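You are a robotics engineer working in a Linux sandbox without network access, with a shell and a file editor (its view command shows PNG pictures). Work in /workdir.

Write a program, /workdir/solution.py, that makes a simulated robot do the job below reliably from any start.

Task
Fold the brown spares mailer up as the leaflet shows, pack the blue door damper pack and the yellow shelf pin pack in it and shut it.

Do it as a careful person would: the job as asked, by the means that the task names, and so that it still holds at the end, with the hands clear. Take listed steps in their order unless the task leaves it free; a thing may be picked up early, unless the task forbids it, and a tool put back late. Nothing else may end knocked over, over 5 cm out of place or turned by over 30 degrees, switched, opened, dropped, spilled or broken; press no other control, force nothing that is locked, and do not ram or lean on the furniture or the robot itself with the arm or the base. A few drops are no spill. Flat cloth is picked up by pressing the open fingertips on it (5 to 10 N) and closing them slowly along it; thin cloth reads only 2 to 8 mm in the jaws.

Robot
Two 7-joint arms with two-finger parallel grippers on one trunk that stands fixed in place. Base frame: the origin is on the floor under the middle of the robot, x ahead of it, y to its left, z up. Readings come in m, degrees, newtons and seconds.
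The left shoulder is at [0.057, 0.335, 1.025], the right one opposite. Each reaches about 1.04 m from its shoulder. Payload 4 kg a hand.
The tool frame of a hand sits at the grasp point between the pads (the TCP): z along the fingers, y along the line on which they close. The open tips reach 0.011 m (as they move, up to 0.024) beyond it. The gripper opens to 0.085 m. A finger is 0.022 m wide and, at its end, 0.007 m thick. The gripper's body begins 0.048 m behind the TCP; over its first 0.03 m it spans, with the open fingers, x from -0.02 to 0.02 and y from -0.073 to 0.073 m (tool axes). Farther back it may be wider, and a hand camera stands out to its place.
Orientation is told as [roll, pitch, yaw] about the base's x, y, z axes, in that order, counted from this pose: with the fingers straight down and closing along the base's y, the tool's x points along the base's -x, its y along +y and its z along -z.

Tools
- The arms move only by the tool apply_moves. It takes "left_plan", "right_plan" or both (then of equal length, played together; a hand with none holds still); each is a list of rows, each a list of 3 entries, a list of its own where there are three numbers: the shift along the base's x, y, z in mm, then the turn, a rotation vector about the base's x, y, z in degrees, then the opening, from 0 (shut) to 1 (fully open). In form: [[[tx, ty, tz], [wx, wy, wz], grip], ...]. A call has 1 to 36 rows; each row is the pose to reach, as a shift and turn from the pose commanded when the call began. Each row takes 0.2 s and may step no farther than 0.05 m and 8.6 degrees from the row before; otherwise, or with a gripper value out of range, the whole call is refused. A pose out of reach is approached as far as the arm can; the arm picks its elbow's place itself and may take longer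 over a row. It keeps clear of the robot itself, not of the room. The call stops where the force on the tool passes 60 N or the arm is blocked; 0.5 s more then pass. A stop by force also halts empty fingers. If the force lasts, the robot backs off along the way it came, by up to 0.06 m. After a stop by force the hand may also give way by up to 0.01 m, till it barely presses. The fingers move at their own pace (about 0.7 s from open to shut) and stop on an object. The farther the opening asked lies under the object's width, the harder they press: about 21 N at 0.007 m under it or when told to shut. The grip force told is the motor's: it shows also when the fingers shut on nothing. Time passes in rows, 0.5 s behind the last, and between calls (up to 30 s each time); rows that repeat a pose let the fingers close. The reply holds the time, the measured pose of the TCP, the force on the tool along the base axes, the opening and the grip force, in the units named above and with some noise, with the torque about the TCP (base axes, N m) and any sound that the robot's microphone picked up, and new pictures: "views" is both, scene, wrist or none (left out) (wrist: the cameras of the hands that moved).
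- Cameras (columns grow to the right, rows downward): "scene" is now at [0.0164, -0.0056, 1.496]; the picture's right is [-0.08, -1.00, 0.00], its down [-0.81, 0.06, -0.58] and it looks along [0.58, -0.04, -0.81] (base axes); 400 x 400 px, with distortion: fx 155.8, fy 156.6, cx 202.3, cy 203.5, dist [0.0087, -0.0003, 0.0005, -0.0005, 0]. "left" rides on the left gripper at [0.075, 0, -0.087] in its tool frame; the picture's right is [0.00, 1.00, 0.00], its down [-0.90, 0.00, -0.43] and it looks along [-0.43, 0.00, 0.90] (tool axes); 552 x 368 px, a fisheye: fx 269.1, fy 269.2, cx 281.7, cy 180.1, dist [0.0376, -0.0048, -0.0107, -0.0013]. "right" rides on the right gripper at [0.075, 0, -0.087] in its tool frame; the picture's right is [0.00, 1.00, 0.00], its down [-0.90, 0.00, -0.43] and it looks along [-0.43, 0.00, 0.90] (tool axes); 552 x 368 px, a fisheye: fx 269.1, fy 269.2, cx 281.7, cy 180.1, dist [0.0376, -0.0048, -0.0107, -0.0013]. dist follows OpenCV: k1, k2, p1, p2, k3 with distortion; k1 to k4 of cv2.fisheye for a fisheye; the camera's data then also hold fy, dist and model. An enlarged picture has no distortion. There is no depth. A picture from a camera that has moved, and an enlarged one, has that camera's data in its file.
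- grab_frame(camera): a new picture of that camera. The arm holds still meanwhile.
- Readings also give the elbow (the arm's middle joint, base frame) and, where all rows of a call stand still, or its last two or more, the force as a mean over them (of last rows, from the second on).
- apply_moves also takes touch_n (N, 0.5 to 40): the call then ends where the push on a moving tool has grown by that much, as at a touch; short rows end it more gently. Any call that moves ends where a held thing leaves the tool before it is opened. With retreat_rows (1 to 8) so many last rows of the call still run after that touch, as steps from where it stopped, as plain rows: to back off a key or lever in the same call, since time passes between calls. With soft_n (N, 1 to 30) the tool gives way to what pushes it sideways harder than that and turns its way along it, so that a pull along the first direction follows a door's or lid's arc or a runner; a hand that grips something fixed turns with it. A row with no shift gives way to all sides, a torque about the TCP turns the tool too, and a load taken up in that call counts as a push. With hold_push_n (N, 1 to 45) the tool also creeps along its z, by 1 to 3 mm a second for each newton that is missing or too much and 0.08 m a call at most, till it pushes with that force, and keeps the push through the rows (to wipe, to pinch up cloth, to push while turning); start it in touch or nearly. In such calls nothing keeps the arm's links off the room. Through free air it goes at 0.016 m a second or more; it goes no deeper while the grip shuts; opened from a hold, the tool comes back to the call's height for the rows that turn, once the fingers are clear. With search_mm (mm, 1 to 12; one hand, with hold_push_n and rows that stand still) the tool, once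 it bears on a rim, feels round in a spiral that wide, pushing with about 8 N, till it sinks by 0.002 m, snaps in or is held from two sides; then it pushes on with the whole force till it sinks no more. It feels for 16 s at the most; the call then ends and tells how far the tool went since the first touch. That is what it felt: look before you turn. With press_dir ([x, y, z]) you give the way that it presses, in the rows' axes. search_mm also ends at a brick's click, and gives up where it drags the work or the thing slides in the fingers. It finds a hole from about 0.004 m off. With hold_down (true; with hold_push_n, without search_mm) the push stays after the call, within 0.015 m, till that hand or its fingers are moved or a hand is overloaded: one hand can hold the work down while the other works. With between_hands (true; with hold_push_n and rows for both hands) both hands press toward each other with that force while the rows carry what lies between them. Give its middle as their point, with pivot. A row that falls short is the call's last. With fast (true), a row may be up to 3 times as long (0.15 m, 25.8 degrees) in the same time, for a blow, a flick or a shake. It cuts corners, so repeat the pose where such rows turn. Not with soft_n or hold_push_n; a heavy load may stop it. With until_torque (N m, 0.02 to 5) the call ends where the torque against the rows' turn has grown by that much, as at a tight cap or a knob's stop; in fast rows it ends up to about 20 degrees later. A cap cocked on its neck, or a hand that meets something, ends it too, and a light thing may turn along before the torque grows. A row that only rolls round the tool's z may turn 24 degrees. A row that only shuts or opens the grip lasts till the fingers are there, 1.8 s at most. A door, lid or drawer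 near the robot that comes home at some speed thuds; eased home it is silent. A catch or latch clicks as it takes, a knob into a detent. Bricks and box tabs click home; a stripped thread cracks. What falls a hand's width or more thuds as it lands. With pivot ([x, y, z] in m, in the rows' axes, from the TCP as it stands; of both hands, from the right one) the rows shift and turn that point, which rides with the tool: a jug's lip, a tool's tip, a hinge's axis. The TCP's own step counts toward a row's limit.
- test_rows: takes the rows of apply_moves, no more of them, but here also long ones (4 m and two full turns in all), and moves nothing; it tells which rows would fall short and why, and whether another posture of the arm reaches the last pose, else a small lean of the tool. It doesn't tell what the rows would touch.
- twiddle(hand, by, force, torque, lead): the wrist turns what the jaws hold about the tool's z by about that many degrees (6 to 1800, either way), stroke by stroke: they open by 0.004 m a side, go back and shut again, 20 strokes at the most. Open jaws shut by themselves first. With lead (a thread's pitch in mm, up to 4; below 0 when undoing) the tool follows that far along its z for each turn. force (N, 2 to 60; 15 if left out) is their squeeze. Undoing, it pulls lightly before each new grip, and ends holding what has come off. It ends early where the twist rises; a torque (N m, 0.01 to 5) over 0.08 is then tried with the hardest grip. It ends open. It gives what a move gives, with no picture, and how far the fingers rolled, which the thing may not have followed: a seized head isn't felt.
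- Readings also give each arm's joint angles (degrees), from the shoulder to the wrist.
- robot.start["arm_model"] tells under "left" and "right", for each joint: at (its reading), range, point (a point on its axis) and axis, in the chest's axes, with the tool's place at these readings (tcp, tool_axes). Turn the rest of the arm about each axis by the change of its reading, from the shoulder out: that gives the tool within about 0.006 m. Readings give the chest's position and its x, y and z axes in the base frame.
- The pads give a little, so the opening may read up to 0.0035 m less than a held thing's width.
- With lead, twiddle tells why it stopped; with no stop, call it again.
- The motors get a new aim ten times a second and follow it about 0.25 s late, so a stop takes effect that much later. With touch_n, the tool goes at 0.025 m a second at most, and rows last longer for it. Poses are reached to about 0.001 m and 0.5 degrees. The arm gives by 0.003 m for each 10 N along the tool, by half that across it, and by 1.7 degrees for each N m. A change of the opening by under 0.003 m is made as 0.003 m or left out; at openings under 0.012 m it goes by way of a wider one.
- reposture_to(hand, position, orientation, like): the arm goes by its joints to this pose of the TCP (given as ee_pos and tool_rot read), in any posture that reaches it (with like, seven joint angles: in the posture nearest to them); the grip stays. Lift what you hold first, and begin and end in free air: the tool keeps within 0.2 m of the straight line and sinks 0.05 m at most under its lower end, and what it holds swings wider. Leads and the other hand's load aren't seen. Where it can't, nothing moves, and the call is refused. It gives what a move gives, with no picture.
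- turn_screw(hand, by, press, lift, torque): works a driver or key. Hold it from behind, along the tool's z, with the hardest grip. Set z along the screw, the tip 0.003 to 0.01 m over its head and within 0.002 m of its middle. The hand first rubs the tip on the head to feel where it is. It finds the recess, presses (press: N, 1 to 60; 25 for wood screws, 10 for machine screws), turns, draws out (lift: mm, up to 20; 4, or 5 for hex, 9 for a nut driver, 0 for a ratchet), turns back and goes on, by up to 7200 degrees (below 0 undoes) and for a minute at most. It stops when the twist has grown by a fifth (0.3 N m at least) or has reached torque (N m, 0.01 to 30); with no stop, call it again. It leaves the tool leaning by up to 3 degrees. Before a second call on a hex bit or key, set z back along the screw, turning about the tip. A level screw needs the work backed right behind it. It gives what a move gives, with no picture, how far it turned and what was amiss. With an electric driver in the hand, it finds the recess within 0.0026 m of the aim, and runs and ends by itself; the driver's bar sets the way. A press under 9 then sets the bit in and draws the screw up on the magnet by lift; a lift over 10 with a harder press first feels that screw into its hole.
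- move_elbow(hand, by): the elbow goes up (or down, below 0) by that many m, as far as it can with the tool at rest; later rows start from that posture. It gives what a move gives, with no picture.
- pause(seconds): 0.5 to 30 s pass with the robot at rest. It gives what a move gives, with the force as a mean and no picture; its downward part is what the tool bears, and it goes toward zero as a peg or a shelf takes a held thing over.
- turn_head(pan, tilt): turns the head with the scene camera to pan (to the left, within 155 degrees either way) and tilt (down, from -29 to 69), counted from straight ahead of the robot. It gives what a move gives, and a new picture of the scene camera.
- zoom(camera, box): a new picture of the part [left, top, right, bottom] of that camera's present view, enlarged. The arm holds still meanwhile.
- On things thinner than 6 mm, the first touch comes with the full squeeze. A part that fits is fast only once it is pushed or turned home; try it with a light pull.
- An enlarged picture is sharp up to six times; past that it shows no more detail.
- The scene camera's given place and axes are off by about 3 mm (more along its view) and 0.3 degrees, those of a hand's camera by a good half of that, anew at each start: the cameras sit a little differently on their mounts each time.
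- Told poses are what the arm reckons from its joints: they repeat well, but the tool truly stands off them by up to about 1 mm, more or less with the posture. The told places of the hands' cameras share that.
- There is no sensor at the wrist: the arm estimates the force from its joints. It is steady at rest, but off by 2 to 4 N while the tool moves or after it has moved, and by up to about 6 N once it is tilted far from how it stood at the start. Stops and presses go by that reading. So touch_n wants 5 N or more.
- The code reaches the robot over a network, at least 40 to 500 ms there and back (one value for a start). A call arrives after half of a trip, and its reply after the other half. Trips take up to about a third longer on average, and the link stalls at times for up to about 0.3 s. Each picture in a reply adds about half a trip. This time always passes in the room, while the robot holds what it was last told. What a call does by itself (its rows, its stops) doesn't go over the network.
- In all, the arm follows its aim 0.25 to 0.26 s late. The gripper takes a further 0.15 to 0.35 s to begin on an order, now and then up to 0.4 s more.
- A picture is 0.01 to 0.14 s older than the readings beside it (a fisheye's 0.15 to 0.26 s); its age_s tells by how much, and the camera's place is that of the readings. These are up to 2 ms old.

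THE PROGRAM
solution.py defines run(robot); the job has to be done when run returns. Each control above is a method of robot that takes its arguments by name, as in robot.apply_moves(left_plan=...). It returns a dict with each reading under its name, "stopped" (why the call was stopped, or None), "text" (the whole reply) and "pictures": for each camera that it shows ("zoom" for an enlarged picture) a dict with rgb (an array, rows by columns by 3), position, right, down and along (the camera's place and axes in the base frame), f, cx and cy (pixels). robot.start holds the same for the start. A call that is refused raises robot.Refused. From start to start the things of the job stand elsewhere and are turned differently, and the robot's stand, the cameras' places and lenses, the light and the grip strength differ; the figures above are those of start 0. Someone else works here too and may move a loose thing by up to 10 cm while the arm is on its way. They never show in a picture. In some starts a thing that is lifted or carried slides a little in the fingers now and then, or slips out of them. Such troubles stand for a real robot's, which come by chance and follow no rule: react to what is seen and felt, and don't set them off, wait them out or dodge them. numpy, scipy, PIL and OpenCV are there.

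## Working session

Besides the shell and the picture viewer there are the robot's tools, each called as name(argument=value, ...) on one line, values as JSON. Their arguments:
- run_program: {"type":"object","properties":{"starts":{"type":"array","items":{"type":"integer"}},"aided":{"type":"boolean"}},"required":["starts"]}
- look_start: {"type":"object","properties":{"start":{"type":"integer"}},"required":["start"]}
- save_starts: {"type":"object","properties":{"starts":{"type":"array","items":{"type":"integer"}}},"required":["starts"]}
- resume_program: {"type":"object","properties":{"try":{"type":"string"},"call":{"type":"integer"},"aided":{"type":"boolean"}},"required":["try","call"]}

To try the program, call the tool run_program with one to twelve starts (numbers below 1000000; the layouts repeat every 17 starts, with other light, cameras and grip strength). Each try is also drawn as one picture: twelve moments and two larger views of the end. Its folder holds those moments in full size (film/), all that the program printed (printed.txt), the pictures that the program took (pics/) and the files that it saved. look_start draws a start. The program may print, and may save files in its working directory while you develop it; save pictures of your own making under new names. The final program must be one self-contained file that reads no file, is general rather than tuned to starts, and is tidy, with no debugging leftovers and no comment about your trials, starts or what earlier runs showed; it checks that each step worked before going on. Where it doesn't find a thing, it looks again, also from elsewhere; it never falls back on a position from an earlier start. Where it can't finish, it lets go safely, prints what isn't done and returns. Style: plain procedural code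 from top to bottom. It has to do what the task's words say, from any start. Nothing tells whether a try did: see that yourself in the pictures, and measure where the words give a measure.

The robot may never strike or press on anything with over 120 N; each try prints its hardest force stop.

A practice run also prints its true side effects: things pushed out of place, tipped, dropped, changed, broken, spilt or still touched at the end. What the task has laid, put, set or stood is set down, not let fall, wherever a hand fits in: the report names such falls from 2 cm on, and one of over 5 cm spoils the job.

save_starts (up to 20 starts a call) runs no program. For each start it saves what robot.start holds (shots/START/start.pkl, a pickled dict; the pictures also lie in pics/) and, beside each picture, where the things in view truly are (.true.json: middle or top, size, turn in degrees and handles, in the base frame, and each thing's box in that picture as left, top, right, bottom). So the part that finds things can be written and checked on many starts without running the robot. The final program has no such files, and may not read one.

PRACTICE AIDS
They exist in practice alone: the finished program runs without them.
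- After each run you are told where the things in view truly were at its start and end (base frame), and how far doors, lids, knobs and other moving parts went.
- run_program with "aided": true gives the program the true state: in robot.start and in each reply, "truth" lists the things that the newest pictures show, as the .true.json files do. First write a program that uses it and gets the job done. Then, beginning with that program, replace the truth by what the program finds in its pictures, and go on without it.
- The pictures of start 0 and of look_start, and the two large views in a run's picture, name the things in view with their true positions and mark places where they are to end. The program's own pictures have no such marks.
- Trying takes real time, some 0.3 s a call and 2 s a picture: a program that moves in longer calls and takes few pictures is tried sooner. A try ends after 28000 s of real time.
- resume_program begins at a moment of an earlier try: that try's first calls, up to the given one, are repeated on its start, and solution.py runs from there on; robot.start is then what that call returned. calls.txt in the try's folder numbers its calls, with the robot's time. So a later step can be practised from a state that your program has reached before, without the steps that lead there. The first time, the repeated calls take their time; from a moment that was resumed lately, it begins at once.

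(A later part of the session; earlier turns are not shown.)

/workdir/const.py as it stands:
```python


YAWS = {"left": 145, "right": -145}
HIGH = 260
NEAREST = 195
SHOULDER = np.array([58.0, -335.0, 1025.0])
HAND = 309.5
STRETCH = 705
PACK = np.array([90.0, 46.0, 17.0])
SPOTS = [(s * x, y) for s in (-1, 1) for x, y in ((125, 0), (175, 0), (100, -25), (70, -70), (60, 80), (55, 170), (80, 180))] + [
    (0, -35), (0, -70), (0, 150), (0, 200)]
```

```bash
cd /workdir && ls && cat mk2.sh && wc -l lib.py const.py model.py main.py dev2.py aid.py dry.py
```

```text
__pycache__
aid.py
clear.py
const.py
d1.py
d2.py
dev.py
dev2.py
dry.py
e1.py
e10.py
e11.py
e12.py
e13.py
e14.py
e15.py
e2.py
e3.py
e4.py
e5.py
e6.py
e7.py
e8.py
e9.py
film.py
geo.py
lg.sh
lib.py
main.py
mk.sh
mk2.sh
model.py
ortho.py
pics
runs
sheet.py
shots
solution.py
start0
steps.py
steps_old.py
tl.py
xlib.py
#!/bin/bash
cd /workdir; cat lib.py const.py model.py "$@" > solution.py; python3 -m py_compile solution.py && echo built
  127 lib.py
   11 const.py
   48 model.py
  452 main.py
   41 dev2.py
   34 aid.py
   69 dry.py
  782 total
```

```bash
cd /workdir && cat lib.py const.py model.py
```

```text
import re
from itertools import permutations

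import numpy as np
import cv2
from scipy.spatial.transform import Rotation

HANDS = ("left", "right")
DOWN = np.diag([-1.0, 1.0, -1.0])
S = {}


class Trouble(Exception):
    pass


def turned(v, degrees):
    c, s = np.cos(np.radians(degrees)), np.sin(np.radians(degrees))
    return np.array([c * v[0] - s * v[1], s * v[0] + c * v[1], *v[2:]], float)


def wrapped(degrees):
    return (degrees + 180.0) % 360.0 - 180.0


def pose(tip, yaw, grip, lean=(0, 0)):
    return np.array([*tip, *lean, yaw, grip], float)


def tip_length(grip):
    s = np.clip((grip * 42.5 + 7.7) / 57.15, 0, 1)
    return 24 - 25.36 * (0.9909 - np.sqrt(1 - s * s))


def tool_of(p):
    axes = (Rotation.from_rotvec([-p[4], p[3], 0], degrees=True)
            * Rotation.from_euler("z", p[5], degrees=True)).as_matrix() @ DOWN
    return p[:3] - axes[:, 2] * tip_length(p[6]), axes


def measured(hand):
    reply, aim = S["reply"], S["aim"][hand]
    axes = Rotation.from_euler("xyz", reply[hand + "_tool_rot"], degrees=True).as_matrix() @ DOWN
    back = -axes[:, 2]
    lean = back[:2] * np.degrees(np.arccos(min(back[2], 1))) / max(np.hypot(*back[:2]), 1e-9)
    upright = Rotation.from_rotvec([lean[1], -lean[0], 0], degrees=True).as_matrix() @ axes
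    yaw = np.degrees(np.arctan2(-upright[1, 0], -upright[0, 0]))
    tip = np.array(reply[hand + "_ee_pos"]) * 1000 + axes[:, 2] * tip_length(aim[6])
    return pose(tip, aim[5] + wrapped(yaw - aim[5]), aim[6], lean)


def force(hand):
    return np.array(S["reply"][hand + "_contact_force"])


def width(hand):
    return S["reply"][hand + "_gripper_width"] * 1000


def call(name, **arguments):
    S["reply"] = getattr(S["robot"], name)(**arguments)
    return S["reply"]


def begin(robot):
    S.update(robot=robot, reply=robot.start, aim={})
    for hand, sign in zip(HANDS, (-1, 1)):
        yaw = sign * (robot.start[hand + "_joint angles"][6] - 145)
        S["aim"][hand] = pose((0, 0, 0), yaw, min(1, width(hand) / 85))
        S["aim"][hand] = measured(hand)


def move(left=None, right=None, step=45.0, turn=8.2, rest=0, careful=False, **options):
    paths = {h: w for h, w in zip(HANDS, (left, right)) if w is not None}
    now = {h: S["aim"][h] for h in paths}
    rows = []
    for i in range(max(map(len, paths.values()))):
        goal = {h: w[min(i, len(w) - 1)] for h, w in paths.items()}
        count = 1
        while True:
            leg = [{h: now[h] + (goal[h] - now[h]) * j / count for h in paths} for j in range(count + 1)]
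            worst = 0
            for h in paths:
                places, axes = zip(*(tool_of(row[h]) for row in leg))
                turns = Rotation.from_matrix(np.array(axes))
                worst = max(worst, np.linalg.norm(np.diff(places, axis=0), axis=1).max() / step,
                            np.degrees((turns[1:] * turns[:-1].inv()).magnitude().max()) / turn)
            if worst <= 1.0001:
                break
            count = max(count + 1, int(count * worst))
        rows += leg[1:]
        now = goal
    rows += rows[-1:] * rest
    while rows:
        plans, count = {}, min(36, len(rows))
        for h in paths:
            place0, axes0 = tool_of(S["aim"][h])
            plans[h] = []
            for row in rows[:count]:
                place, axes = tool_of(row[h])
                spin = Rotation.from_matrix(axes @ axes0.T).as_rotvec(degrees=True)
                if np.linalg.norm(spin) > 168:
                    break
                plans[h].append([(place - place0).tolist(), spin.tolist(), float(np.clip(row[h][6], 0, 1))])
            count = len(plans[h])
        reply = call("apply_moves", **{h + "_plan": plans[h][:count] for h in paths}, **options)
        before = dict(S["aim"])
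        S["aim"].update(rows[count - 1])
        if reply["stopped"]:
            S["aim"] = {h: measured(h) for h in HANDS}
            if careful:
                return False
            if "left the tool" not in reply["stopped"]:
                raise Trouble(reply["stopped"])
            count = int(re.search(r"in row (\d+)", reply["text"]).group(1))
            return move(**{h: [row.get(h, before[h]) for row in rows[count - 1:]] for h in HANDS}, step=step, turn=turn)
        rows = rows[count:]
    return True


def shifted(hand, by=(0, 0, 0), grip=None):
    p = S["aim"][hand].copy()
    p[:3] += by
    if grip is not None:
        p[2] -= tip_length(grip) - tip_length(p[6])
        p[6] = grip
    return p


YAWS = {"left": 145, "right": -145}
HIGH = 260
NEAREST = 195
SHOULDER = np.array([58.0, -335.0, 1025.0])
HAND = 309.5
STRETCH = 705
PACK = np.array([90.0, 46.0, 17.0])
SPOTS = [(s * x, y) for s in (-1, 1) for x, y in ((125, 0), (175, 0), (100, -25), (70, -70), (60, 80), (55, 170), (80, 180))] + [
    (0, -35), (0, -70), (0, 150), (0, 200)]


def mirrored(points):
    return points + [(-x, y) for x, y in reversed(points)]


def blank():
    """Each panel: its parent, a point on its crease, the way it lies from that crease, and its outline in the flat blank."""
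    panels = {
        "floor": (None, None, None, mirrored([(93.2, -56.4), (93.2, 56.4)])),
        "front": ("floor", (0, -56.4), (0, -1), mirrored([(90, -56.4), (90, -115.5), (11, -115.5), (8, -107.7), (0, -104.5)])),
        "back": ("floor", (0, 56.4), (0, 1), mirrored([(90, 56.4), (90, 115.6)])),
        "lid": ("back", (0, 115.6), (0, 1), mirrored([(82.3, 115.6), (82.3, 225.1)])),
        "tuck": ("lid", (0, 225.1), (0, 1), mirrored([(77.2, 225.1), (77.2, 256), (75.5, 264.4), (70.8, 271.6), (63.6, 276.3), (55.2, 278)])),
    }
    for s in (1, -1):
        def sided(points):
            return [(s * x, y) for x, y in points]
        for wall, t in (("front", -1), ("back", 1)):
            panels[wall + " ear", s] = (wall, (s * 90, 0), (s, 0), sided([(90, t * 59.7), (142.2, t * 59.7), (142.2, t * 97.5), (118, t * 113), (90, t * 113)]))
        panels["outer", s] = ("floor", (s * 93.2, 0), (s, 0), sided([(93.2, -57.8), (152.3, -57.8), (152.3, 57.8), (93.2, 57.8)]))
        panels["top", s] = (("outer", s), (s * 152.3, 0), (s, 0), sided([(152.3, -53.7), (159.1, -53.7), (159.1, 53.7), (152.3, 53.7)]))
        panels["inner", s] = (("top", s), (s * 159.1, 0), (s, 0), sided([(159.1, -53.7), (215.5, -50.8), (215.5, 50.8), (159.1, 53.7)]))
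        panels["wing", s] = ("lid", (s * 82.3, 0), (s, 0), sided([(82.3, 119), (101, 130), (118, 146), (131.6, 165), (131.6, 201), (82.3, 219)]))
    return panels


PANELS = blank()


def folded(bends):
    """Where each panel of the flat blank comes to lie, as a turn and a shift, with the creases bent by these angles."""
    places = {}
    for name, (parent, point, way, _) in PANELS.items():
        if parent is None:
            places[name] = np.eye(3), np.zeros(3)
            continue
        angle = bends.get(name, bends.get(name[0], 0))
        turn = Rotation.from_rotvec(np.array([way[1], -way[0], 0]) * angle, degrees=True).as_matrix()
        point = np.array([*point, 1.5])
        above, shift = places[parent]
        places[name] = above @ turn, above @ (point - turn @ point) + shift
    return places


def shape(bends):
    """The corners of each panel's middle plane in the mailer's frame."""
    return {name: np.array([(x, y, 1.5) for x, y in PANELS[name][3]]) @ turn.T + shift for name, (turn, shift) in folded(bends).items()}
```

```bash
cd /workdir && cat main.py
```

```text
def frame(turn=0, side=1):
    """Gives a maker of poses in the mailer's frame, turned by turn and, for side=-1, mirrored end for end."""
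    x, y, yaw = S["box"] + [0, 0, turn]

    def at(hand, tip, camera, grip, lean=(0, 0)):
        spin = YAWS[hand] + wrapped(yaw + (camera if side > 0 else 180 - camera) - 180 - YAWS[hand])
        return pose(turned(np.multiply(tip, [side, 1, 1]), yaw) + [x, y, S["table"]], spin, grip,
                    turned(np.multiply(lean, [side, 1]), yaw))
    return at


def corner(point, lean, across):
    """Where the middle of the fingertips is when a point so far across from it, in the lean's plane, is at point."""
    return np.array(point, float) - across * np.array([np.cos(np.radians(lean)), 0, -np.sin(np.radians(lean))])


def under_panel(crease, angle, radius, y):
    a = np.radians(angle)
    return [crease + radius * np.cos(a) + 1.5 * np.sin(a), y, 1.5 + radius * np.sin(a) - 1.5 * np.cos(a)]


def raised(p, height):
    return np.array([*p[:2], max(p[2], S["table"] + height), *p[3:]])


def parked(like=None):
    like = S["aim"]["left"] if like is None else like
    return pose([S["ahead"] - 110, S["edge"] + 360, S["table"] + 200], like[5], like[6])


def look():
    """Brings the right hand's camera over the mailer and measures where it lies and how it is folded."""
    left, right = S["aim"]["left"], S["aim"]["right"]
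    way = S["box"][:2] + turned([0, -20], S["box"][2]) - SHOULDER[:2]
    above = pose([*(SHOULDER[:2] + way * min(1, 645 / np.linalg.norm(way))), S["table"] + HIGH], right[5], 0.55)
    move(left=[raised(left, 110), parked()], right=[raised(right, HIGH), above])
    S["aim"] = {hand: measured(hand) for hand in HANDS}
    locate()


def footprint():
    """The corners of all panels, seen from above in the mailer's frame."""
    return np.vstack([corners[:, :2] for corners in shape(S["bends"]).values()])


def slide(goal):
    """Presses two fingertips on the flat blank and takes it a stroke toward goal."""
    box = S["box"].copy()
    change = np.array([*(goal[:2] - box[:2]), wrapped(goal[2] - box[2])]) * 1.25
    change /= max(1, abs(change[2]) / 55, np.hypot(*change[:2]) / 110)

    def place(spot, t):
        return box[:2] + change[:2] * t + turned(spot, box[2] + change[2] * t)

    def merit(pair):
        left, right = (np.array([place(spot, t) for t in (0, 0.5, 1)]) for spot in pair)
        both = np.vstack([left, right])
        outside = max(S["edge"] + 25 - both[:, 1].min(), S["ahead"] - 150 - both[:, 0].min(),
                      np.linalg.norm(right - SHOULDER[:2], axis=1).max() - 730,
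                      np.linalg.norm(left - SHOULDER[:2] * [1, -1], axis=1).max() - 690, both[:, 1].max() - S["edge"] - 350, 0)
        apart = np.linalg.norm(np.subtract(*pair))
        return min((left - right)[:, 1].min(), 160) + min(apart, 260) - 5 * outside - 5 * max(200 - apart, 0)

    pair = max(permutations(SPOTS, 2), key=merit)

    def left(t, z):
        return pose([*place(pair[0], t), S["table"] + z], 180, 0)

    def right(t, z):
        return pose([*place(pair[1], t), S["table"] + z + 3], -180, 0, (0, -20))

    move(left=[parked(left(0, 0)), left(0, 90), left(0, 14)], right=[right(0, 160), right(0, 90), right(0, 14)])
    move(left=[left(0, -2)], right=[right(0, -2)], step=5)
    parts = (0.25, 0.5, 0.75, 1)
    move(left=[left(t, -2) for t in parts], right=[right(t, -2) for t in parts], step=15)
    move(left=[left(1, 30)], right=[right(1, 30)], step=16)
    S["box"] = box + 0.7 * change


def lay_out():
    """Slides the blank until its front wall overhangs the bench's right edge."""
    for _ in range(14):
        x, y, yaw = S["box"]
        if abs(wrapped(yaw)) < 6 and abs(y - S["edge"] - 64) < 12 and abs(x - S["ahead"] + 10) < 20:
            return
        yaw = wrapped(yaw) - np.clip(wrapped(yaw), -44, 44)
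        reach = [turned(point, yaw)[0] for point in footprint()]
        x = max(min(S["ahead"] - 10, S["ahead"] + 215 - max(reach)), NEAREST - min(reach))
        slide(np.array([x, S["edge"] + 64 + min(abs(yaw) * 3, 110), yaw]))
        look()
    raise Trouble("the blank does not slide to the bench's edge")


def raise_wall(wall):
    """Lifts the overhanging front or back wall from below and presses it far over, so that it stays upright."""
    at = frame(-90 if wall == "front" else 90)

    def finger(x, z, lean=30):
        return at("right", corner([x, -20, z], lean, -11), 0, 1, (lean, 0))

    def push(angle, radius=48, lean=30):
        return finger(*under_panel(56.4, angle, radius, 0)[::2], lean)

    def on_floor(z, x=-15):
        return at("left", corner([x, -20, z], -15, -11), 180, 1, (-15, 0))

    def on_flap(z):
        return at("left", [0, -158, z + 3.8], -90, 1, (0, -20))

    if wall == "front":
        move(left=[parked(on_floor(0)), on_floor(80), on_floor(12)],
             right=[finger(150, 200), finger(150, 80), finger(135, -18)])
        move(left=[on_floor(-11)], right=[finger(105, -18)], step=6)
        move(right=[push(a) for a in (*range(0, 106, 15), 85, 65, 45, 30)], step=25)
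        move(left=[on_floor(20), on_floor(60, -40), at("left", [-60, -120, 60], -90, 1, (0, -20)), on_flap(40), on_flap(12)])
        move(left=[on_flap(-13)], step=12)
        way = [push(a, 50) for a in range(45, 101, 15)]
    else:
        move(left=[parked(on_flap(0)), at("left", [-150, -100, 170], -90, 1), on_flap(100), on_flap(12)],
             right=[finger(200, 200), finger(310, 60), finger(305, -28)])
        move(left=[on_flap(-13)], right=[finger(264, -28)], step=12)
        way = [push(a, 207) for a in range(0, 101, 10)] + [push(98, 150), push(96, 90), push(96, 50)]
    move(right=way + [push(110, 50), push(122, 52, 20), push(132, 52, 10)], step=25)
    move(right=[push(a, 55, 5) for a in range(140, 171, 10)], step=6)
    for angle in range(175, 191, 5):
        move(right=[push(angle, 55, 5)], step=6)
        if force("right")[2] > 40:
            break
    call("pause", seconds=6)
    move(right=[push(150, 52, 10), push(130, 50, 15), push(110, 50), push(90, 50), push(70, 50), finger(130, 50)])
    move(left=[on_flap(20), on_flap(110)], right=[finger(150, 100, 20), finger(190, HIGH, 0)])
    S["bends"].update({wall: 97, (wall + " ear", 1): -45, (wall + " ear", -1): -45})


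def carry(goal):
    """Pinches the front wall and slides the mailer to goal."""
    box = S["box"].copy()
    turn = wrapped(goal[2] - box[2])
    lid_flat = S["bends"].get("back", 0) < 45
    turns = [turn % 360] if lid_flat else [turn, turn - 360 * np.sign(turn)] if abs(turn) > 150 else [turn]
    yaw, turn = min(((box[2] % 180 - k, t) for t in turns for k in (0, 180, 360)),
                    key=lambda o: max(abs(o[0] + 150), abs(o[0] + o[1] + 150)))
    count = int(abs(turn) / 16) + 1
    way = [box + np.array([*(goal[:2] - box[:2]), turn]) * t / count for t in range(1, count + 1)]
    for b in way:
        b[0] = max(b[0], NEAREST - min(turned(point, b[2])[0] for point in footprint()))

    def grasp(b, z, grip):
        return pose([*(b[:2] + turned([0, -56.4], b[2])), S["table"] + z], yaw + b[2] - box[2], grip)

    move(right=[grasp(box, HIGH, 0.55), grasp(box, 24, 0.55)])
    move(right=[grasp(box, 24, 0)], rest=4)
    if 0.8 < width("right") < 7:
        move(right=[grasp(b, 25, 0) for b in way], step=25)
        S["box"] = way[-1]
    move(right=[grasp(S["box"], 24, 0.55)], rest=3)


def clamping(side, z, grip):
    return frame(0, side)("left", [-46 - 0.14 * z, -56.4, z], 180, grip, (-8, 0))


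def clamp(side):
    """The left hand grips the front wall and presses the mailer on the bench; the right one goes to its end."""
    at = frame(0, side)
    move(left=[parked(clamping(side, 0, 0.4)), at("left", [-170, -70, 170], 180, 0.4), clamping(side, 110, 0.4), clamping(side, 14, 0.4)],
         right=[at("right", [200, -60, HIGH], -90, 0), at("right", [200, -60, 120], -90, 0, (20, 0))])
    move(left=[clamping(side, 8, 0.1), clamping(side, 8, 0)], rest=3)
    if not 0.8 < width("left") < 7:
        raise Trouble("the left hand missed the front wall")
    move(left=[clamping(side, -6, 0)], step=5)


def unclamp(side):
    move(left=[clamping(side, 6, 0)], step=6)
    move(left=[clamping(side, 10, 0.4)], rest=3)
    move(left=[clamping(side, 110, 0.4), frame(0, side)("left", [-170, -70, 170], 180, 0.4)])


def fold_ears(side):
    """Strokes both ears of one end far into the mailer, so that they spring back to square."""
    at = frame(0, side)
    clamp(side)
    for end, wall, swing, deepest in ((1, "back", -22, 39), (-1, "front", 0, 36.5)):
        def finger(x, y, z=21):
            return at("right", [x, end * y, z], swing - 90, 0, turned([53, 0], swing))

        move(right=[finger(190, 115, 40), finger(126, 115)])
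        move(right=[finger(*p) for p in ((127, 72), (124, 52), (113, 37), (97, 26), (86, 18), (75, 18), (64, 27), (60, deepest))],
             step=12, rest=2)
        move(right=[finger(64, 25), finger(77, 17), finger(112, 20), finger(190, 30, 40)], step=20)
        S["bends"][wall + " ear", side] = 90
    unclamp(side)
    S["bends"].update(front=90, back=85)


def roll_side(side):
    """Lifts one side wall, rolls its inner wall down over the ears and presses the tabs into their slots."""
    at = frame(0, side)

    def jaws(x, z, gap, lean):
        return at("right", corner([x, -25, z], lean, -gap / 2), -90, gap / 85, (lean, 0))

    def lift(angle):
        return at("right", corner(under_panel(93.2, angle, 105, -25), 45, -34.5), -90, 55 / 85, (45, 0))

    def finger(x, y, z, lean=0):
        return at("right", [x, y, z], -90, 0, (lean, 0))

    clamp(side)
    if S["bends"].get(("outer", -side), 0) < 45:
        move(right=[finger(190, 115, 132, 53), finger(120, 115, 132, 53)])
        move(right=[finger(120, 57, 132, 53)], step=12)
        move(right=[finger(120, 85, 132, 53), finger(200, 60, 132, 53)])
    move(right=[jaws(260, 60, 55, 45), jaws(255, -42, 55, 45), jaws(205, -42, 55, 45)])
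    move(right=[lift(a) for a in range(0, 91, 15)], step=22)
    for k in ((70, 98, 55, 45), (56, 80, 53, 37), (50, 62, 50, 23), (55, 42, 42, 14), (60, 28, 36, 6),
              (64, 17, 32, 0), (70, 10, 26, 0), (79, 9, 16, 0), (90, 9, 0, 0)):
        move(right=[jaws(*k)], step=10, turn=5, rest=1)
    for x in (94, 98, 102):
        if width("right") < 13:
            break
        move(right=[jaws(x, 9, 0, 0)], step=4, rest=2)
    locked = width("right") < 13
    move(right=[jaws(75, 12, 30, 0)], rest=2)
    move(right=[jaws(75, 80, 30, 0)])
    if locked:
        move(right=[finger(88, -20, 85)], rest=3)
        move(right=[finger(88, -20, 66)])
        move(right=[finger(88, -20, 54)], step=2, rest=1)
    move(right=[finger(88, -20, 110), finger(170, -60, 150)])
    unclamp(side)
    S["bends"].update({"back": 90, ("outer", side): 90, ("top", side): 90, ("inner", side): 90})


def fold_wing(side):
    """The left hand holds the lid while the right one strokes a wing far over, so that it springs back to square."""
    at = frame(0, side)

    def hold(z, grip):
        return at("left", [5 - 0.18 * (z - 150), 56.4, z], 180, grip, (-10, 0))

    def finger(x, y):
        return at("right", [x, y, 128], -90, 0, (65, 0))

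    aside = at("left", [-190, -40, 270], 180, 0.5)
    move(left=[parked(aside), aside, hold(270, 0.5), hold(156, 0.5)],
         right=[at("right", [200, -40, HIGH], -90, 0), finger(200, -20), finger(190, 95), finger(119, 95)])
    move(left=[hold(152, 0)], rest=4)
    if not 0.8 < width("left") < 7:
        raise Trouble("the left hand missed the lid")
    move(left=[hold(146, 0)], step=5)
    move(right=[finger(*p) for p in ((119, 72), (117, 52), (106, 37), (90, 26), (78, 18), (67, 18), (56, 27), (52, 39))],
         step=12, rest=2)
    move(right=[finger(56, 25), finger(69, 10), finger(90, -15), finger(190, -30)], step=20)
    move(left=[hold(156, 0.5)], rest=3)
    move(left=[hold(270, 0.5), aside])
    S["bends"]["wing", side] = 91


def steadying(z):
    return frame()("left", [-97 - 0.3 * (z - 60), -22, z], 180, 0, (-17, 0))


def steady(right):
    """The left fingertips press on the near side wall while the right hand goes its way."""
    aside = frame()("left", [-190, 90, 200], 180, 0)
    move(left=[parked(aside), aside, steadying(130), steadying(70)], right=[right])
    move(left=[steadying(46)], step=6)


def unsteady():
    move(left=[steadying(130), frame()("left", [-190, 90, 200], 180, 0)])


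def fold_tuck():
    """Pinches the tuck flap and bends it square; it springs half way back and so will bear on the front wall."""
    at = frame()

    def pinch(angle, radius, grip, back=0):
        a = np.radians(angle)
        return at("right", [40, 58 + back - radius * np.sin(a), 170 + radius * np.cos(a)], 0, grip, (0, -angle))

    steady(at("right", [70, 0, HIGH], 0, 0.5))
    move(right=[pinch(0, 80, 0.5), pinch(0, 14, 0.5)])
    move(right=[pinch(0, 14, 0)], rest=4)
    if not 0.8 < width("right") < 7:
        raise Trouble("the right hand missed the tuck flap")
    move(right=[pinch(a, 14, 0, a / 6) for a in range(10, 91, 10)], turn=6, rest=3)
    move(right=[pinch(a, 14, 0, (a - 50) / 3) for a in (70, 50)], turn=6)
    move(right=[pinch(50, 14, 0.4)], rest=3)
    move(right=[pinch(50, 80, 0.4)])
    unsteady()
    S["bends"]["tuck"] = 50


def stretch(p):
    """How far the right wrist is from its shoulder in this pose."""
    place, axes = tool_of(p)
    return np.linalg.norm(place - HAND * axes[:, 2] - SHOULDER)


def rake(place, z):
    """The right hand as a two-pronged rake: the farther out, the more it leans toward its shoulder, camera uppermost."""
    way = place - SHOULDER[:2]
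    away, lean = np.degrees(np.arctan2(way[1], way[0])), np.clip(0.36 * (np.linalg.norm(way) - 675), 0, 54)
    return pose([*place, S["table"] + z + 11 * np.sin(np.radians(lean))], away - 180, 0.3, turned([-lean, 0], away))


def grasping(pack, z, grip):
    """Of the two poses that take the pack across its width, leaning along its length, the one with more reach and room."""
    def along(way):
        return pose([*pack[:2], S["table"] + z], YAWS["right"] + wrapped(way - 180 - YAWS["right"]), grip, turned([18, 0], way))

    def cost(way):
        x, y = turned(pack[:2] + turned([125, 0], way) - S["box"][:2], -S["box"][2])
        return 5 * max(stretch(along(way)), STRETCH - 10) + max(40 - np.hypot(max(abs(x) - 85, 0), max(abs(y - 30) - 30, 0)), 0)

    return along(min((pack[2], pack[2] + 180), key=cost))


def look_for(colour):
    """Points the right hand at the place where this pack was last seen and measures the packs."""
    way = S["packs"][colour][:2] - SHOULDER[:2]
    away, distance = np.degrees(np.arctan2(way[1], way[0])), np.linalg.norm(way)
    lean = np.degrees(np.arctan2(max(distance - 680, 0), HIGH))
    view = pose([*(SHOULDER[:2] + turned([min(distance - 20, 640), 0], away)), S["table"] + HIGH - 20], away - 180, 0.8, turned([-lean, 0], away))
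    move(right=[raised(S["aim"]["right"], 100), view])
    S["aim"]["right"] = measured("right")
    locate_packs()
    return S["packs"][colour]


def draw_near(colour):
    """Rakes a pack that lies out of reach to a free place beside the mailer."""
    pack = S["packs"][colour]
    others = [p[:2] for name, p in S["packs"].items() if name != colour]

    def merit(end):
        track = np.linspace(pack[:2], end, 12)[3:]
        room = min([np.linalg.norm(track - other, axis=1).min() for other in others] + [115])
        return room - 0.3 * end[0]

    end = max((S["box"][:2] + offset for offset in ((165, -130), (190, -115), (215, -80), (235, -40))), key=merit)
    inward = (SHOULDER[:2] - pack[:2]) / np.linalg.norm(SHOULDER[:2] - pack[:2])
    for turn in range(0, 91, 15):
        way = turned(inward, turn)
        behind = pack[:2] - way * (np.abs(turned(way, -pack[2])) @ PACK[:2] / 2 + 27 + 10 * np.sin(np.radians(2 * turn)) + turn / 15)
        if stretch(rake(behind, 4)) < 726:
            break
    first = behind + 40 * way
    if turn > 30:
        end = pack[:2] + 90 * way
    way = (end - pack[:2]) / max(np.linalg.norm(end - pack[:2]), 1)
    finish = end - way * 45
    move(right=[rake(pack[:2] + 40 * inward, 90), rake(pack[:2], 28), rake(behind, 28), rake(behind, 4)], step=30)
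    move(right=[rake(p, 4) for p in np.linspace(first, finish, 7)], step=20)
    move(right=[rake(finish - 8 * way, 60)])
    S["packs"][colour] = np.array([*end, pack[2]])


def put_in(colour, x, aside):
    """Sets the pack down in the mailer and, if asked, pushes it on toward the near end."""
    at = frame()
    pack = S["packs"][colour]

    def inside(x, z, grip):
        return at("right", [x, 4 - 0.16 * (z - 10), z], -90, grip, (0, -18))

    move(right=[grasping(pack, 70, 0.8), grasping(pack, 7, 0.8)], step=35)
    move(right=[grasping(pack, 7, 0.48)], rest=4)
    if abs(width("right") - PACK[1] + 1.5) > 4:
        move(right=[shifted("right", grip=0.8)], rest=3)
        return
    beside = [at("right", [165, -90, z], -90, 0.48, (0, -18)) for z in (35, 78)]
    move(right=[grasping(pack, 35, 0.48), *beside, at("right", [60, -35, 78], -90, 0.48, (0, -18)), inside(x, 78, 0.48)], step=30, turn=7)
    move(right=[inside(x, 30, 0.48), inside(x, 9.5, 0.48)], step=12)
    move(right=[shifted("right", grip=0.63)], rest=3)
    move(right=[inside(x, 45, 0.63)], step=15)
    if aside:
        move(right=[inside(0, 45, 0), inside(28, 45, 0)], rest=1)
        move(right=[inside(28, 10, 0), inside(-11, 10, 0), inside(0, 12, 0)], step=10)
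    move(right=[inside(0, 70, 0.5), at("right", [0, -50, 110], -90, 0.55, (0, -18)), at("right", [0, -60, HIGH], -90, 0.55)])
    S["packs"][colour] = np.array([*at("right", [-46 if aside else x, 4, 0], 0, 0)[:2], S["box"][2] + 90])


def shut_lid():
    """With the jaws astride its crease, steers the tuck flap in behind the front wall, then presses the lid home."""
    at = frame()

    def astride(lid, tuck, lean, radius=30):
        a, t = np.radians(lid), np.radians(lid + tuck)
        reach = (109.5 * np.array([-np.sin(a), np.cos(a)]) + radius * np.array([-np.sin(t), np.cos(t)])
                 + 1.5 * np.array([np.cos(t), np.sin(t)]))
        outward, across = np.array([np.cos(a), np.sin(a)]), turned([1, 0], lean)
        gap = (1.5 - reach @ outward) / (across @ outward)
        return at("right", [10, *([56.4, 60.6] + reach + across * gap / 2)], 0, gap / 85, (0, -lean))

    def on_lid(y, z, gap=85, lean=10):
        return at("right", [10, *([y, z] - turned([gap / 2, 0], lean))], 0, gap / 85, (0, -lean))

    steady(at("right", [70, 0, HIGH], 0, 0.5))
    move(right=[at("right", [10, 44, 235], 0, 0.5), astride(0, 45, 0, 36)], step=20)
    move(right=[astride(0, t, 0, 36) for t in (60, 75, 90)] + [astride(10, 100, 0, 36)], step=6, rest=1)
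    move(right=[astride(*k) for k in ((20, 100, 0, 36), (30, 100, 3, 34), (40, 100, 6, 32), (50, 106, 10), (56, 113, 12))], step=6, rest=2)
    move(right=[astride(62, 113, 15), astride(68, 113, 15), astride(73, 109, 15)], step=4, rest=1)
    move(right=[on_lid(0, 76, 60, 15), on_lid(-3, 72, 80), on_lid(-15, 70), on_lid(-30, 68), on_lid(-35, 62), on_lid(-35, 51)], step=4, rest=5)
    move(right=[on_lid(-35, 70), on_lid(-35, 150)], step=20)
    unsteady()
    S["bends"].update(lid=90, tuck=90)


def turn_to(yaw, margin, ahead=0):
    """Carries the mailer until it stands turned by yaw with its middle so far inside the bench's right edge."""
    goal = np.array([S["ahead"] + ahead, S["edge"] + margin, yaw])
    for _ in range(4):
        if np.all(np.abs([*(S["box"] - goal)[:2], wrapped(S["box"][2] - yaw)]) < [25, 12, 7]):
            return
        carry(goal)
        look()
    raise Trouble("the mailer does not follow the hand")


def work():
    survey()
    lay_out()
    raise_wall("front"); look()
    turn_to(180, 80)
    raise_wall("back"); look()
    for side in (-1, 1):
        turn_to(-90 * side, 150)
        fold_ears(side); look()
    for side in (1, -1):
        turn_to(-90 * side, 150)
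        roll_side(side); look()
    for side in (-1, 1):
        turn_to(-90 * side, 150, -20 - 20 * side)
        fold_wing(side); look()
    turn_to(0, 220, -60)
    fold_tuck(); look()
    for colour, x in (("blue", -18), ("yellow", 18)):
        for _ in range(5):
            if np.linalg.norm(S["packs"][colour][:2] - S["box"][:2]) < 70:
                break
            pack = look_for(colour)
            if stretch(grasping(pack, 6, 0.8)) > STRETCH:
                draw_near(colour)
            else:
                put_in(colour, x, x < 0); look(); locate_packs()
    shut_lid(); look()
```

```bash
cd /workdir && cat dev2.py aid.py dry.py tl.py
```

```text
# ---- development helpers
import time, pickle, inspect
np.set_printoptions(precision=1, suppress=True, linewidth=200)
T = {}
def absorb(r):
    for t in r.get('truth', []) or []:
        T[t['name'].replace('brown spares mailer ', '')] = t
def short(n): return ''.join(w[0] for w in n.split()).upper() if n != 'lid' else 'lid'
def angles(r):
    seen = {t['name'].replace('brown spares mailer ', ''): t for t in r.get('truth', []) or []}
    m = seen.get('brown spares mailer')
    out = {short(n): round(t['now']) for n, t in sorted(seen.items()) if 'now' in t}
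    if m: out['M'] = ([round(1000 * c) for c in m['centre']], round(m['yaw']), m['tilt'])
    for n, t in seen.items():
        if n.endswith('pack'): out[n[0]] = ([round(1000 * c) for c in t['centre']], round(t['yaw']), t['tilt'])
    old = S.setdefault('old', {}); new = {k: v for k, v in out.items() if old.get(k, 0) != v}; old.update(out)
    return ' '.join(f'{k}={v}'.replace(' ', '') for k, v in new.items())
def where():
    return '/'.join(f.function for f in inspect.stack(0)[2:7][::-1] if f.function not in ('move', 'call', 'run', 'work', '<module>', '_run_code', 'run_path', '_run_module_code', 'attempt'))
def call(name, **arguments):
    r = getattr(S["robot"], name)(**arguments)
    if 'clock' in r: S["reply"] = r
    absorb(r); S['n'] = S.get('n', 0) + 1
    with open('log.txt', 'a') as f:
        if 'left_elbow' in r:
            hs = [h for h in HANDS if h + '_plan' in arguments] or HANDS
            loc = lambda v: turned(v, -S['box'][2]) if 'box' in S else v
            org = np.array([*S['box'][:2], S['table']]) if 'box' in S else 0
            extra = ' '.join(l for l in r['text'].split('\n') if not l.startswith(('left_', 'right_', 'chest', 'head', 'clock', 'left joint', 'right joint'))).strip()
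            print(S['n'], f"{r['clock']:.0f}", where(), *[f"{h[0]}{np.round(loc(measured(h)[:3] - org)).astype(int)} F{np.round(loc(force(h))).astype(int)} w{width(h):.0f}".replace('[ ', '[').replace('  ', ' ').replace('  ', ' ') for h in hs], angles(r), ('STOP ' if r['stopped'] else '') + extra[:260], file=f)
        else: print(S['n'], name, where(), angles(r), file=f)
    if 'left_elbow' in r:
        with open('joints.txt', 'a') as f:
            print(S['n'], *[f"{h[0]} {np.round(measured(h)[:6]).astype(int)} el {np.round(np.array(r[h + '_elbow']) * 1000).astype(int)} j {np.round(r[h + '_joint angles']).astype(int)}" for h in HANDS], file=f)
    return r
def keep(tag, pics):
    S['k'] = S.get('k', 0) + 1
    pickle.dump(dict(tag=tag, n=S['n'], pics=pics, truth=dict(T), reply={k: v for k, v in S['reply'].items() if k not in ('pictures', 'truth')},
        state={k: S[k] for k in ('box', 'bends', 'edge', 'table', 'ahead', 'packs', 'aim') if k in S}), open(f'look{S["k"]:02d}.pkl', 'wb'))


def true_pose(n):
    m = T[n]; return np.array([m['centre'][0] * 1000, m['centre'][1] * 1000, m['yaw']])
def pictures():
    a = call('grab_frame', camera='right')['pictures']['right']
    b = call('zoom', camera='right', box=[141, 0, 421, 280])['pictures']['zoom']
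    return dict(right=a, zoom=b)
def locate():
    pics = pictures(); keep(where(), pics)
    S['box'] = true_pose('brown spares mailer')
    print(S['n'], f"{S['reply']['clock']:.0f}s", S['box'], ' '.join(f"{short(n)}={t['now']:.0f}" for n, t in sorted(T.items()) if abs(t.get('now', 0)) > 1))
def true_packs():
    S['packs'] = {n.split()[0]: true_pose(n) for n in T if n.endswith('pack')}
def locate_packs():
    if 'look_for' in where(): keep(where(), pictures())
    true_packs(); print(S['n'], S['packs'])
def survey():
    absorb(S['robot'].start); S.update(table=730, bends={}, edge=T['mailer leaflet']['centre'][1] * 1000 - 530, box=true_pose('brown spares mailer'))
    true_packs()
    S['ahead'] = float(np.clip(min(p[0] - np.abs(turned([1, 0], -p[2])) @ PACK[:2] / 2 for p in S['packs'].values()) - 235, 425, 545))
    left, right = S['aim']['left'], S['aim']['right']
    top = raised(left, 460)
    over = np.array([*parked()[:2], *top[2:]])
    move(left=[top, over, parked()], right=[pose([450, S['edge'] - 200, 1000], right[5], 0.55)])
    keep('head', dict(scene=call('grab_frame', camera='scene')['pictures']['scene']))
    move(right=[pose([450, S['edge'] - 50, 1000], -180, 0.55)])
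    print('edge', S['edge'], 'ahead', S['ahead'])
    look()
def run(robot):
    begin(robot); t0 = time.time()
    try: work()
    except (Trouble, robot.Refused) as t: print('TROUBLE', S['n'], t)
    print('real', time.time() - t0)
import sys,pickle,json,copy
src=open('/workdir/clear.py').read().split('\n',1)[1].split("\ndef at(")[0]
exec(''.join(open('/workdir/'+f).read() for f in ('lib.py','const.py','model.py','main.py','dev2.py','aid.py'))); exec(src)
from scipy.spatial import cKDTree
s=int(sys.argv[1]); deep=len(sys.argv)>2
st=pickle.load(open(f'/workdir/shots/{s}/start.pkl','rb')); things={}
for c in ('scene','left','right'):
    for x in json.load(open(f'/workdir/shots/{s}/pics/000_{c}.true.json'))['things']: things[x['name']]=x
st['truth']=list(things.values()); LF=np.array(things['mailer leaflet']['centre'])*1000
class R:
    class Refused(Exception): pass
    start=st; clock=0
robot=R(); robot.cur={}
def width(h):
    if 'aim' not in S or h not in S['aim']: return 85
    g=S['aim'][h][6]*85
    return max(g,3) if 'put_in' not in where2() else 44.5
def where2(): return '/'.join(f.function for f in inspect.stack(0))
force=lambda h: np.array([0,0,50.])
def leaf(pts):
    d=np.array([0,155,283.]); L=np.linalg.norm(d); d/=L; q=pts-LF; u=q@d; n=q@np.array([0,-d[2],d[1]])
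    return np.sqrt(np.maximum(abs(q[:,0])-210,0)**2+np.maximum(abs(u)-L/2,0)**2+n**2).min()
realmove=move
def call(name,**a):
    S['n']=S.get('n',0)+1
    if name=='apply_moves':
        n=len(next(v for k,v in a.items() if k.endswith('plan'))); R.clock+=n*.2+.8
        worst={}
        for i in range(n):
            P=dict(S['aim'])
            for h in HANDS:
                if h+'_plan' in a:
                    row=a[h+'_plan'][i]; p0,a0=tool_of(S['aim'][h]); ax=Rotation.from_rotvec(row[1],degrees=True).as_matrix()@a0
                    P[h]=(p0+row[0]+ax[:,2]*tip_length(row[2]),ax,row[2])
            W={}
            for h in HANDS:
                if not isinstance(P[h],tuple): P[h]=(P[h][:3],tool_of(P[h])[1],P[h][6])
                tip,ax,g=P[h]; W[h]={k:tip+(v[::3]*[1,1,-1])@ax.T for k,v in hand_parts(round(float(g),1)).items()}
                sh=SHOULDER*[1,-1 if h=='left' else 1,1]; d=np.linalg.norm(tip-ax[:,2]*(HAND+tip_length(g))-sh)
                if d>712 or d<260: worst[h,'reach']=max(worst.get((h,'reach'),0),round(d))
            if i%2 and i<n-1: continue
            A={h:np.vstack(list(W[h].values())) for h in HANDS}
            if np.linalg.norm(P['left'][0]-P['right'][0])<420:
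                d=cKDTree(A['left']).query(A['right'],distance_upper_bound=30)[0].min()
                if d<15: worst['hands',]=min(worst.get(('hands',),99),round(d))
            for h in HANDS:
                d=leaf(A[h])
                if d<25: worst[h,'leaflet']=min(worst.get((h,'leaflet'),99),round(d))
                if deep and h+'_plan' in a and 'box' in S and 'carry' not in where2():
                    pl=folded(S['bends'])
                    for hn,pts in W[h].items():
                        loc=(pts-[*S['box'][:2],S['table']])@Rotation.from_euler('z',S['box'][2],degrees=True).as_matrix()
                        if loc[:,2].min()>230: continue
                        for nm,(Rr,t) in pl.items():
                            f=(loc-t)@Rr; hh=np.maximum(np.abs(f[:,2]-1.5)-1.5,0); m=hh<4
                            if m.any():
                                d=np.hypot(poly_dist(f[m,:2],PANELS[nm][3]),hh[m]).min()
                                if d<4: worst[h[0],hn[:4],nm if isinstance(nm,str) else f'{nm[0]}{nm[1]:+d}']=round(d)
        if worst: print(S['n'],where(),' '.join('/'.join(k)+f'={v}' for k,v in worst.items()))
    elif name=='pause': R.clock+=a['seconds']
    S['reply']=dict(st,stopped=None,clock=R.clock,pictures=dict(scene=0)); return S['reply']
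def keep(*a): pass
def locate(): print('   look',S['n'],round(R.clock),S['box'],round(S['aim']['left'][5]),round(S['aim']['right'][5]))
def locate_packs(): print('   packs',S['packs'])
realbegin=begin
def begin(r):
    global measured
    realbegin(r); measured=lambda h: S['aim'][h]
run(robot); print(R.clock,S['n'])
import numpy as np, cv2, pickle
def project(p,X):
    d=np.asarray(X,float)-p['position']; x=d@p['right']; y=d@p['down']; z=d@p['along']
    fy=p.get('fy',p['f'])
    if p.get('model')=='fisheye':
        r=np.hypot(x,y)+1e-12; t=np.arctan2(r,z); k=p['dist']
        td=t*(1+k[0]*t**2+k[1]*t**4+k[2]*t**6+k[3]*t**8); a=td*x/r; b=td*y/r
    else:
        z=np.maximum(z,1e-6); a=x/z; b=y/z
        if p.get('model')=='radial':
            k=p['dist']; r2=a*a+b*b; s=1+k[0]*r2+k[1]*r2*r2+k[4]*r2**3
            a,b=a*s+2*k[2]*a*b+k[3]*(r2+2*a*a), b*s+k[2]*(r2+2*b*b)+2*k[3]*a*b
    return np.stack([p['cx']+p['f']*a,p['cy']+fy*b],-1)
```

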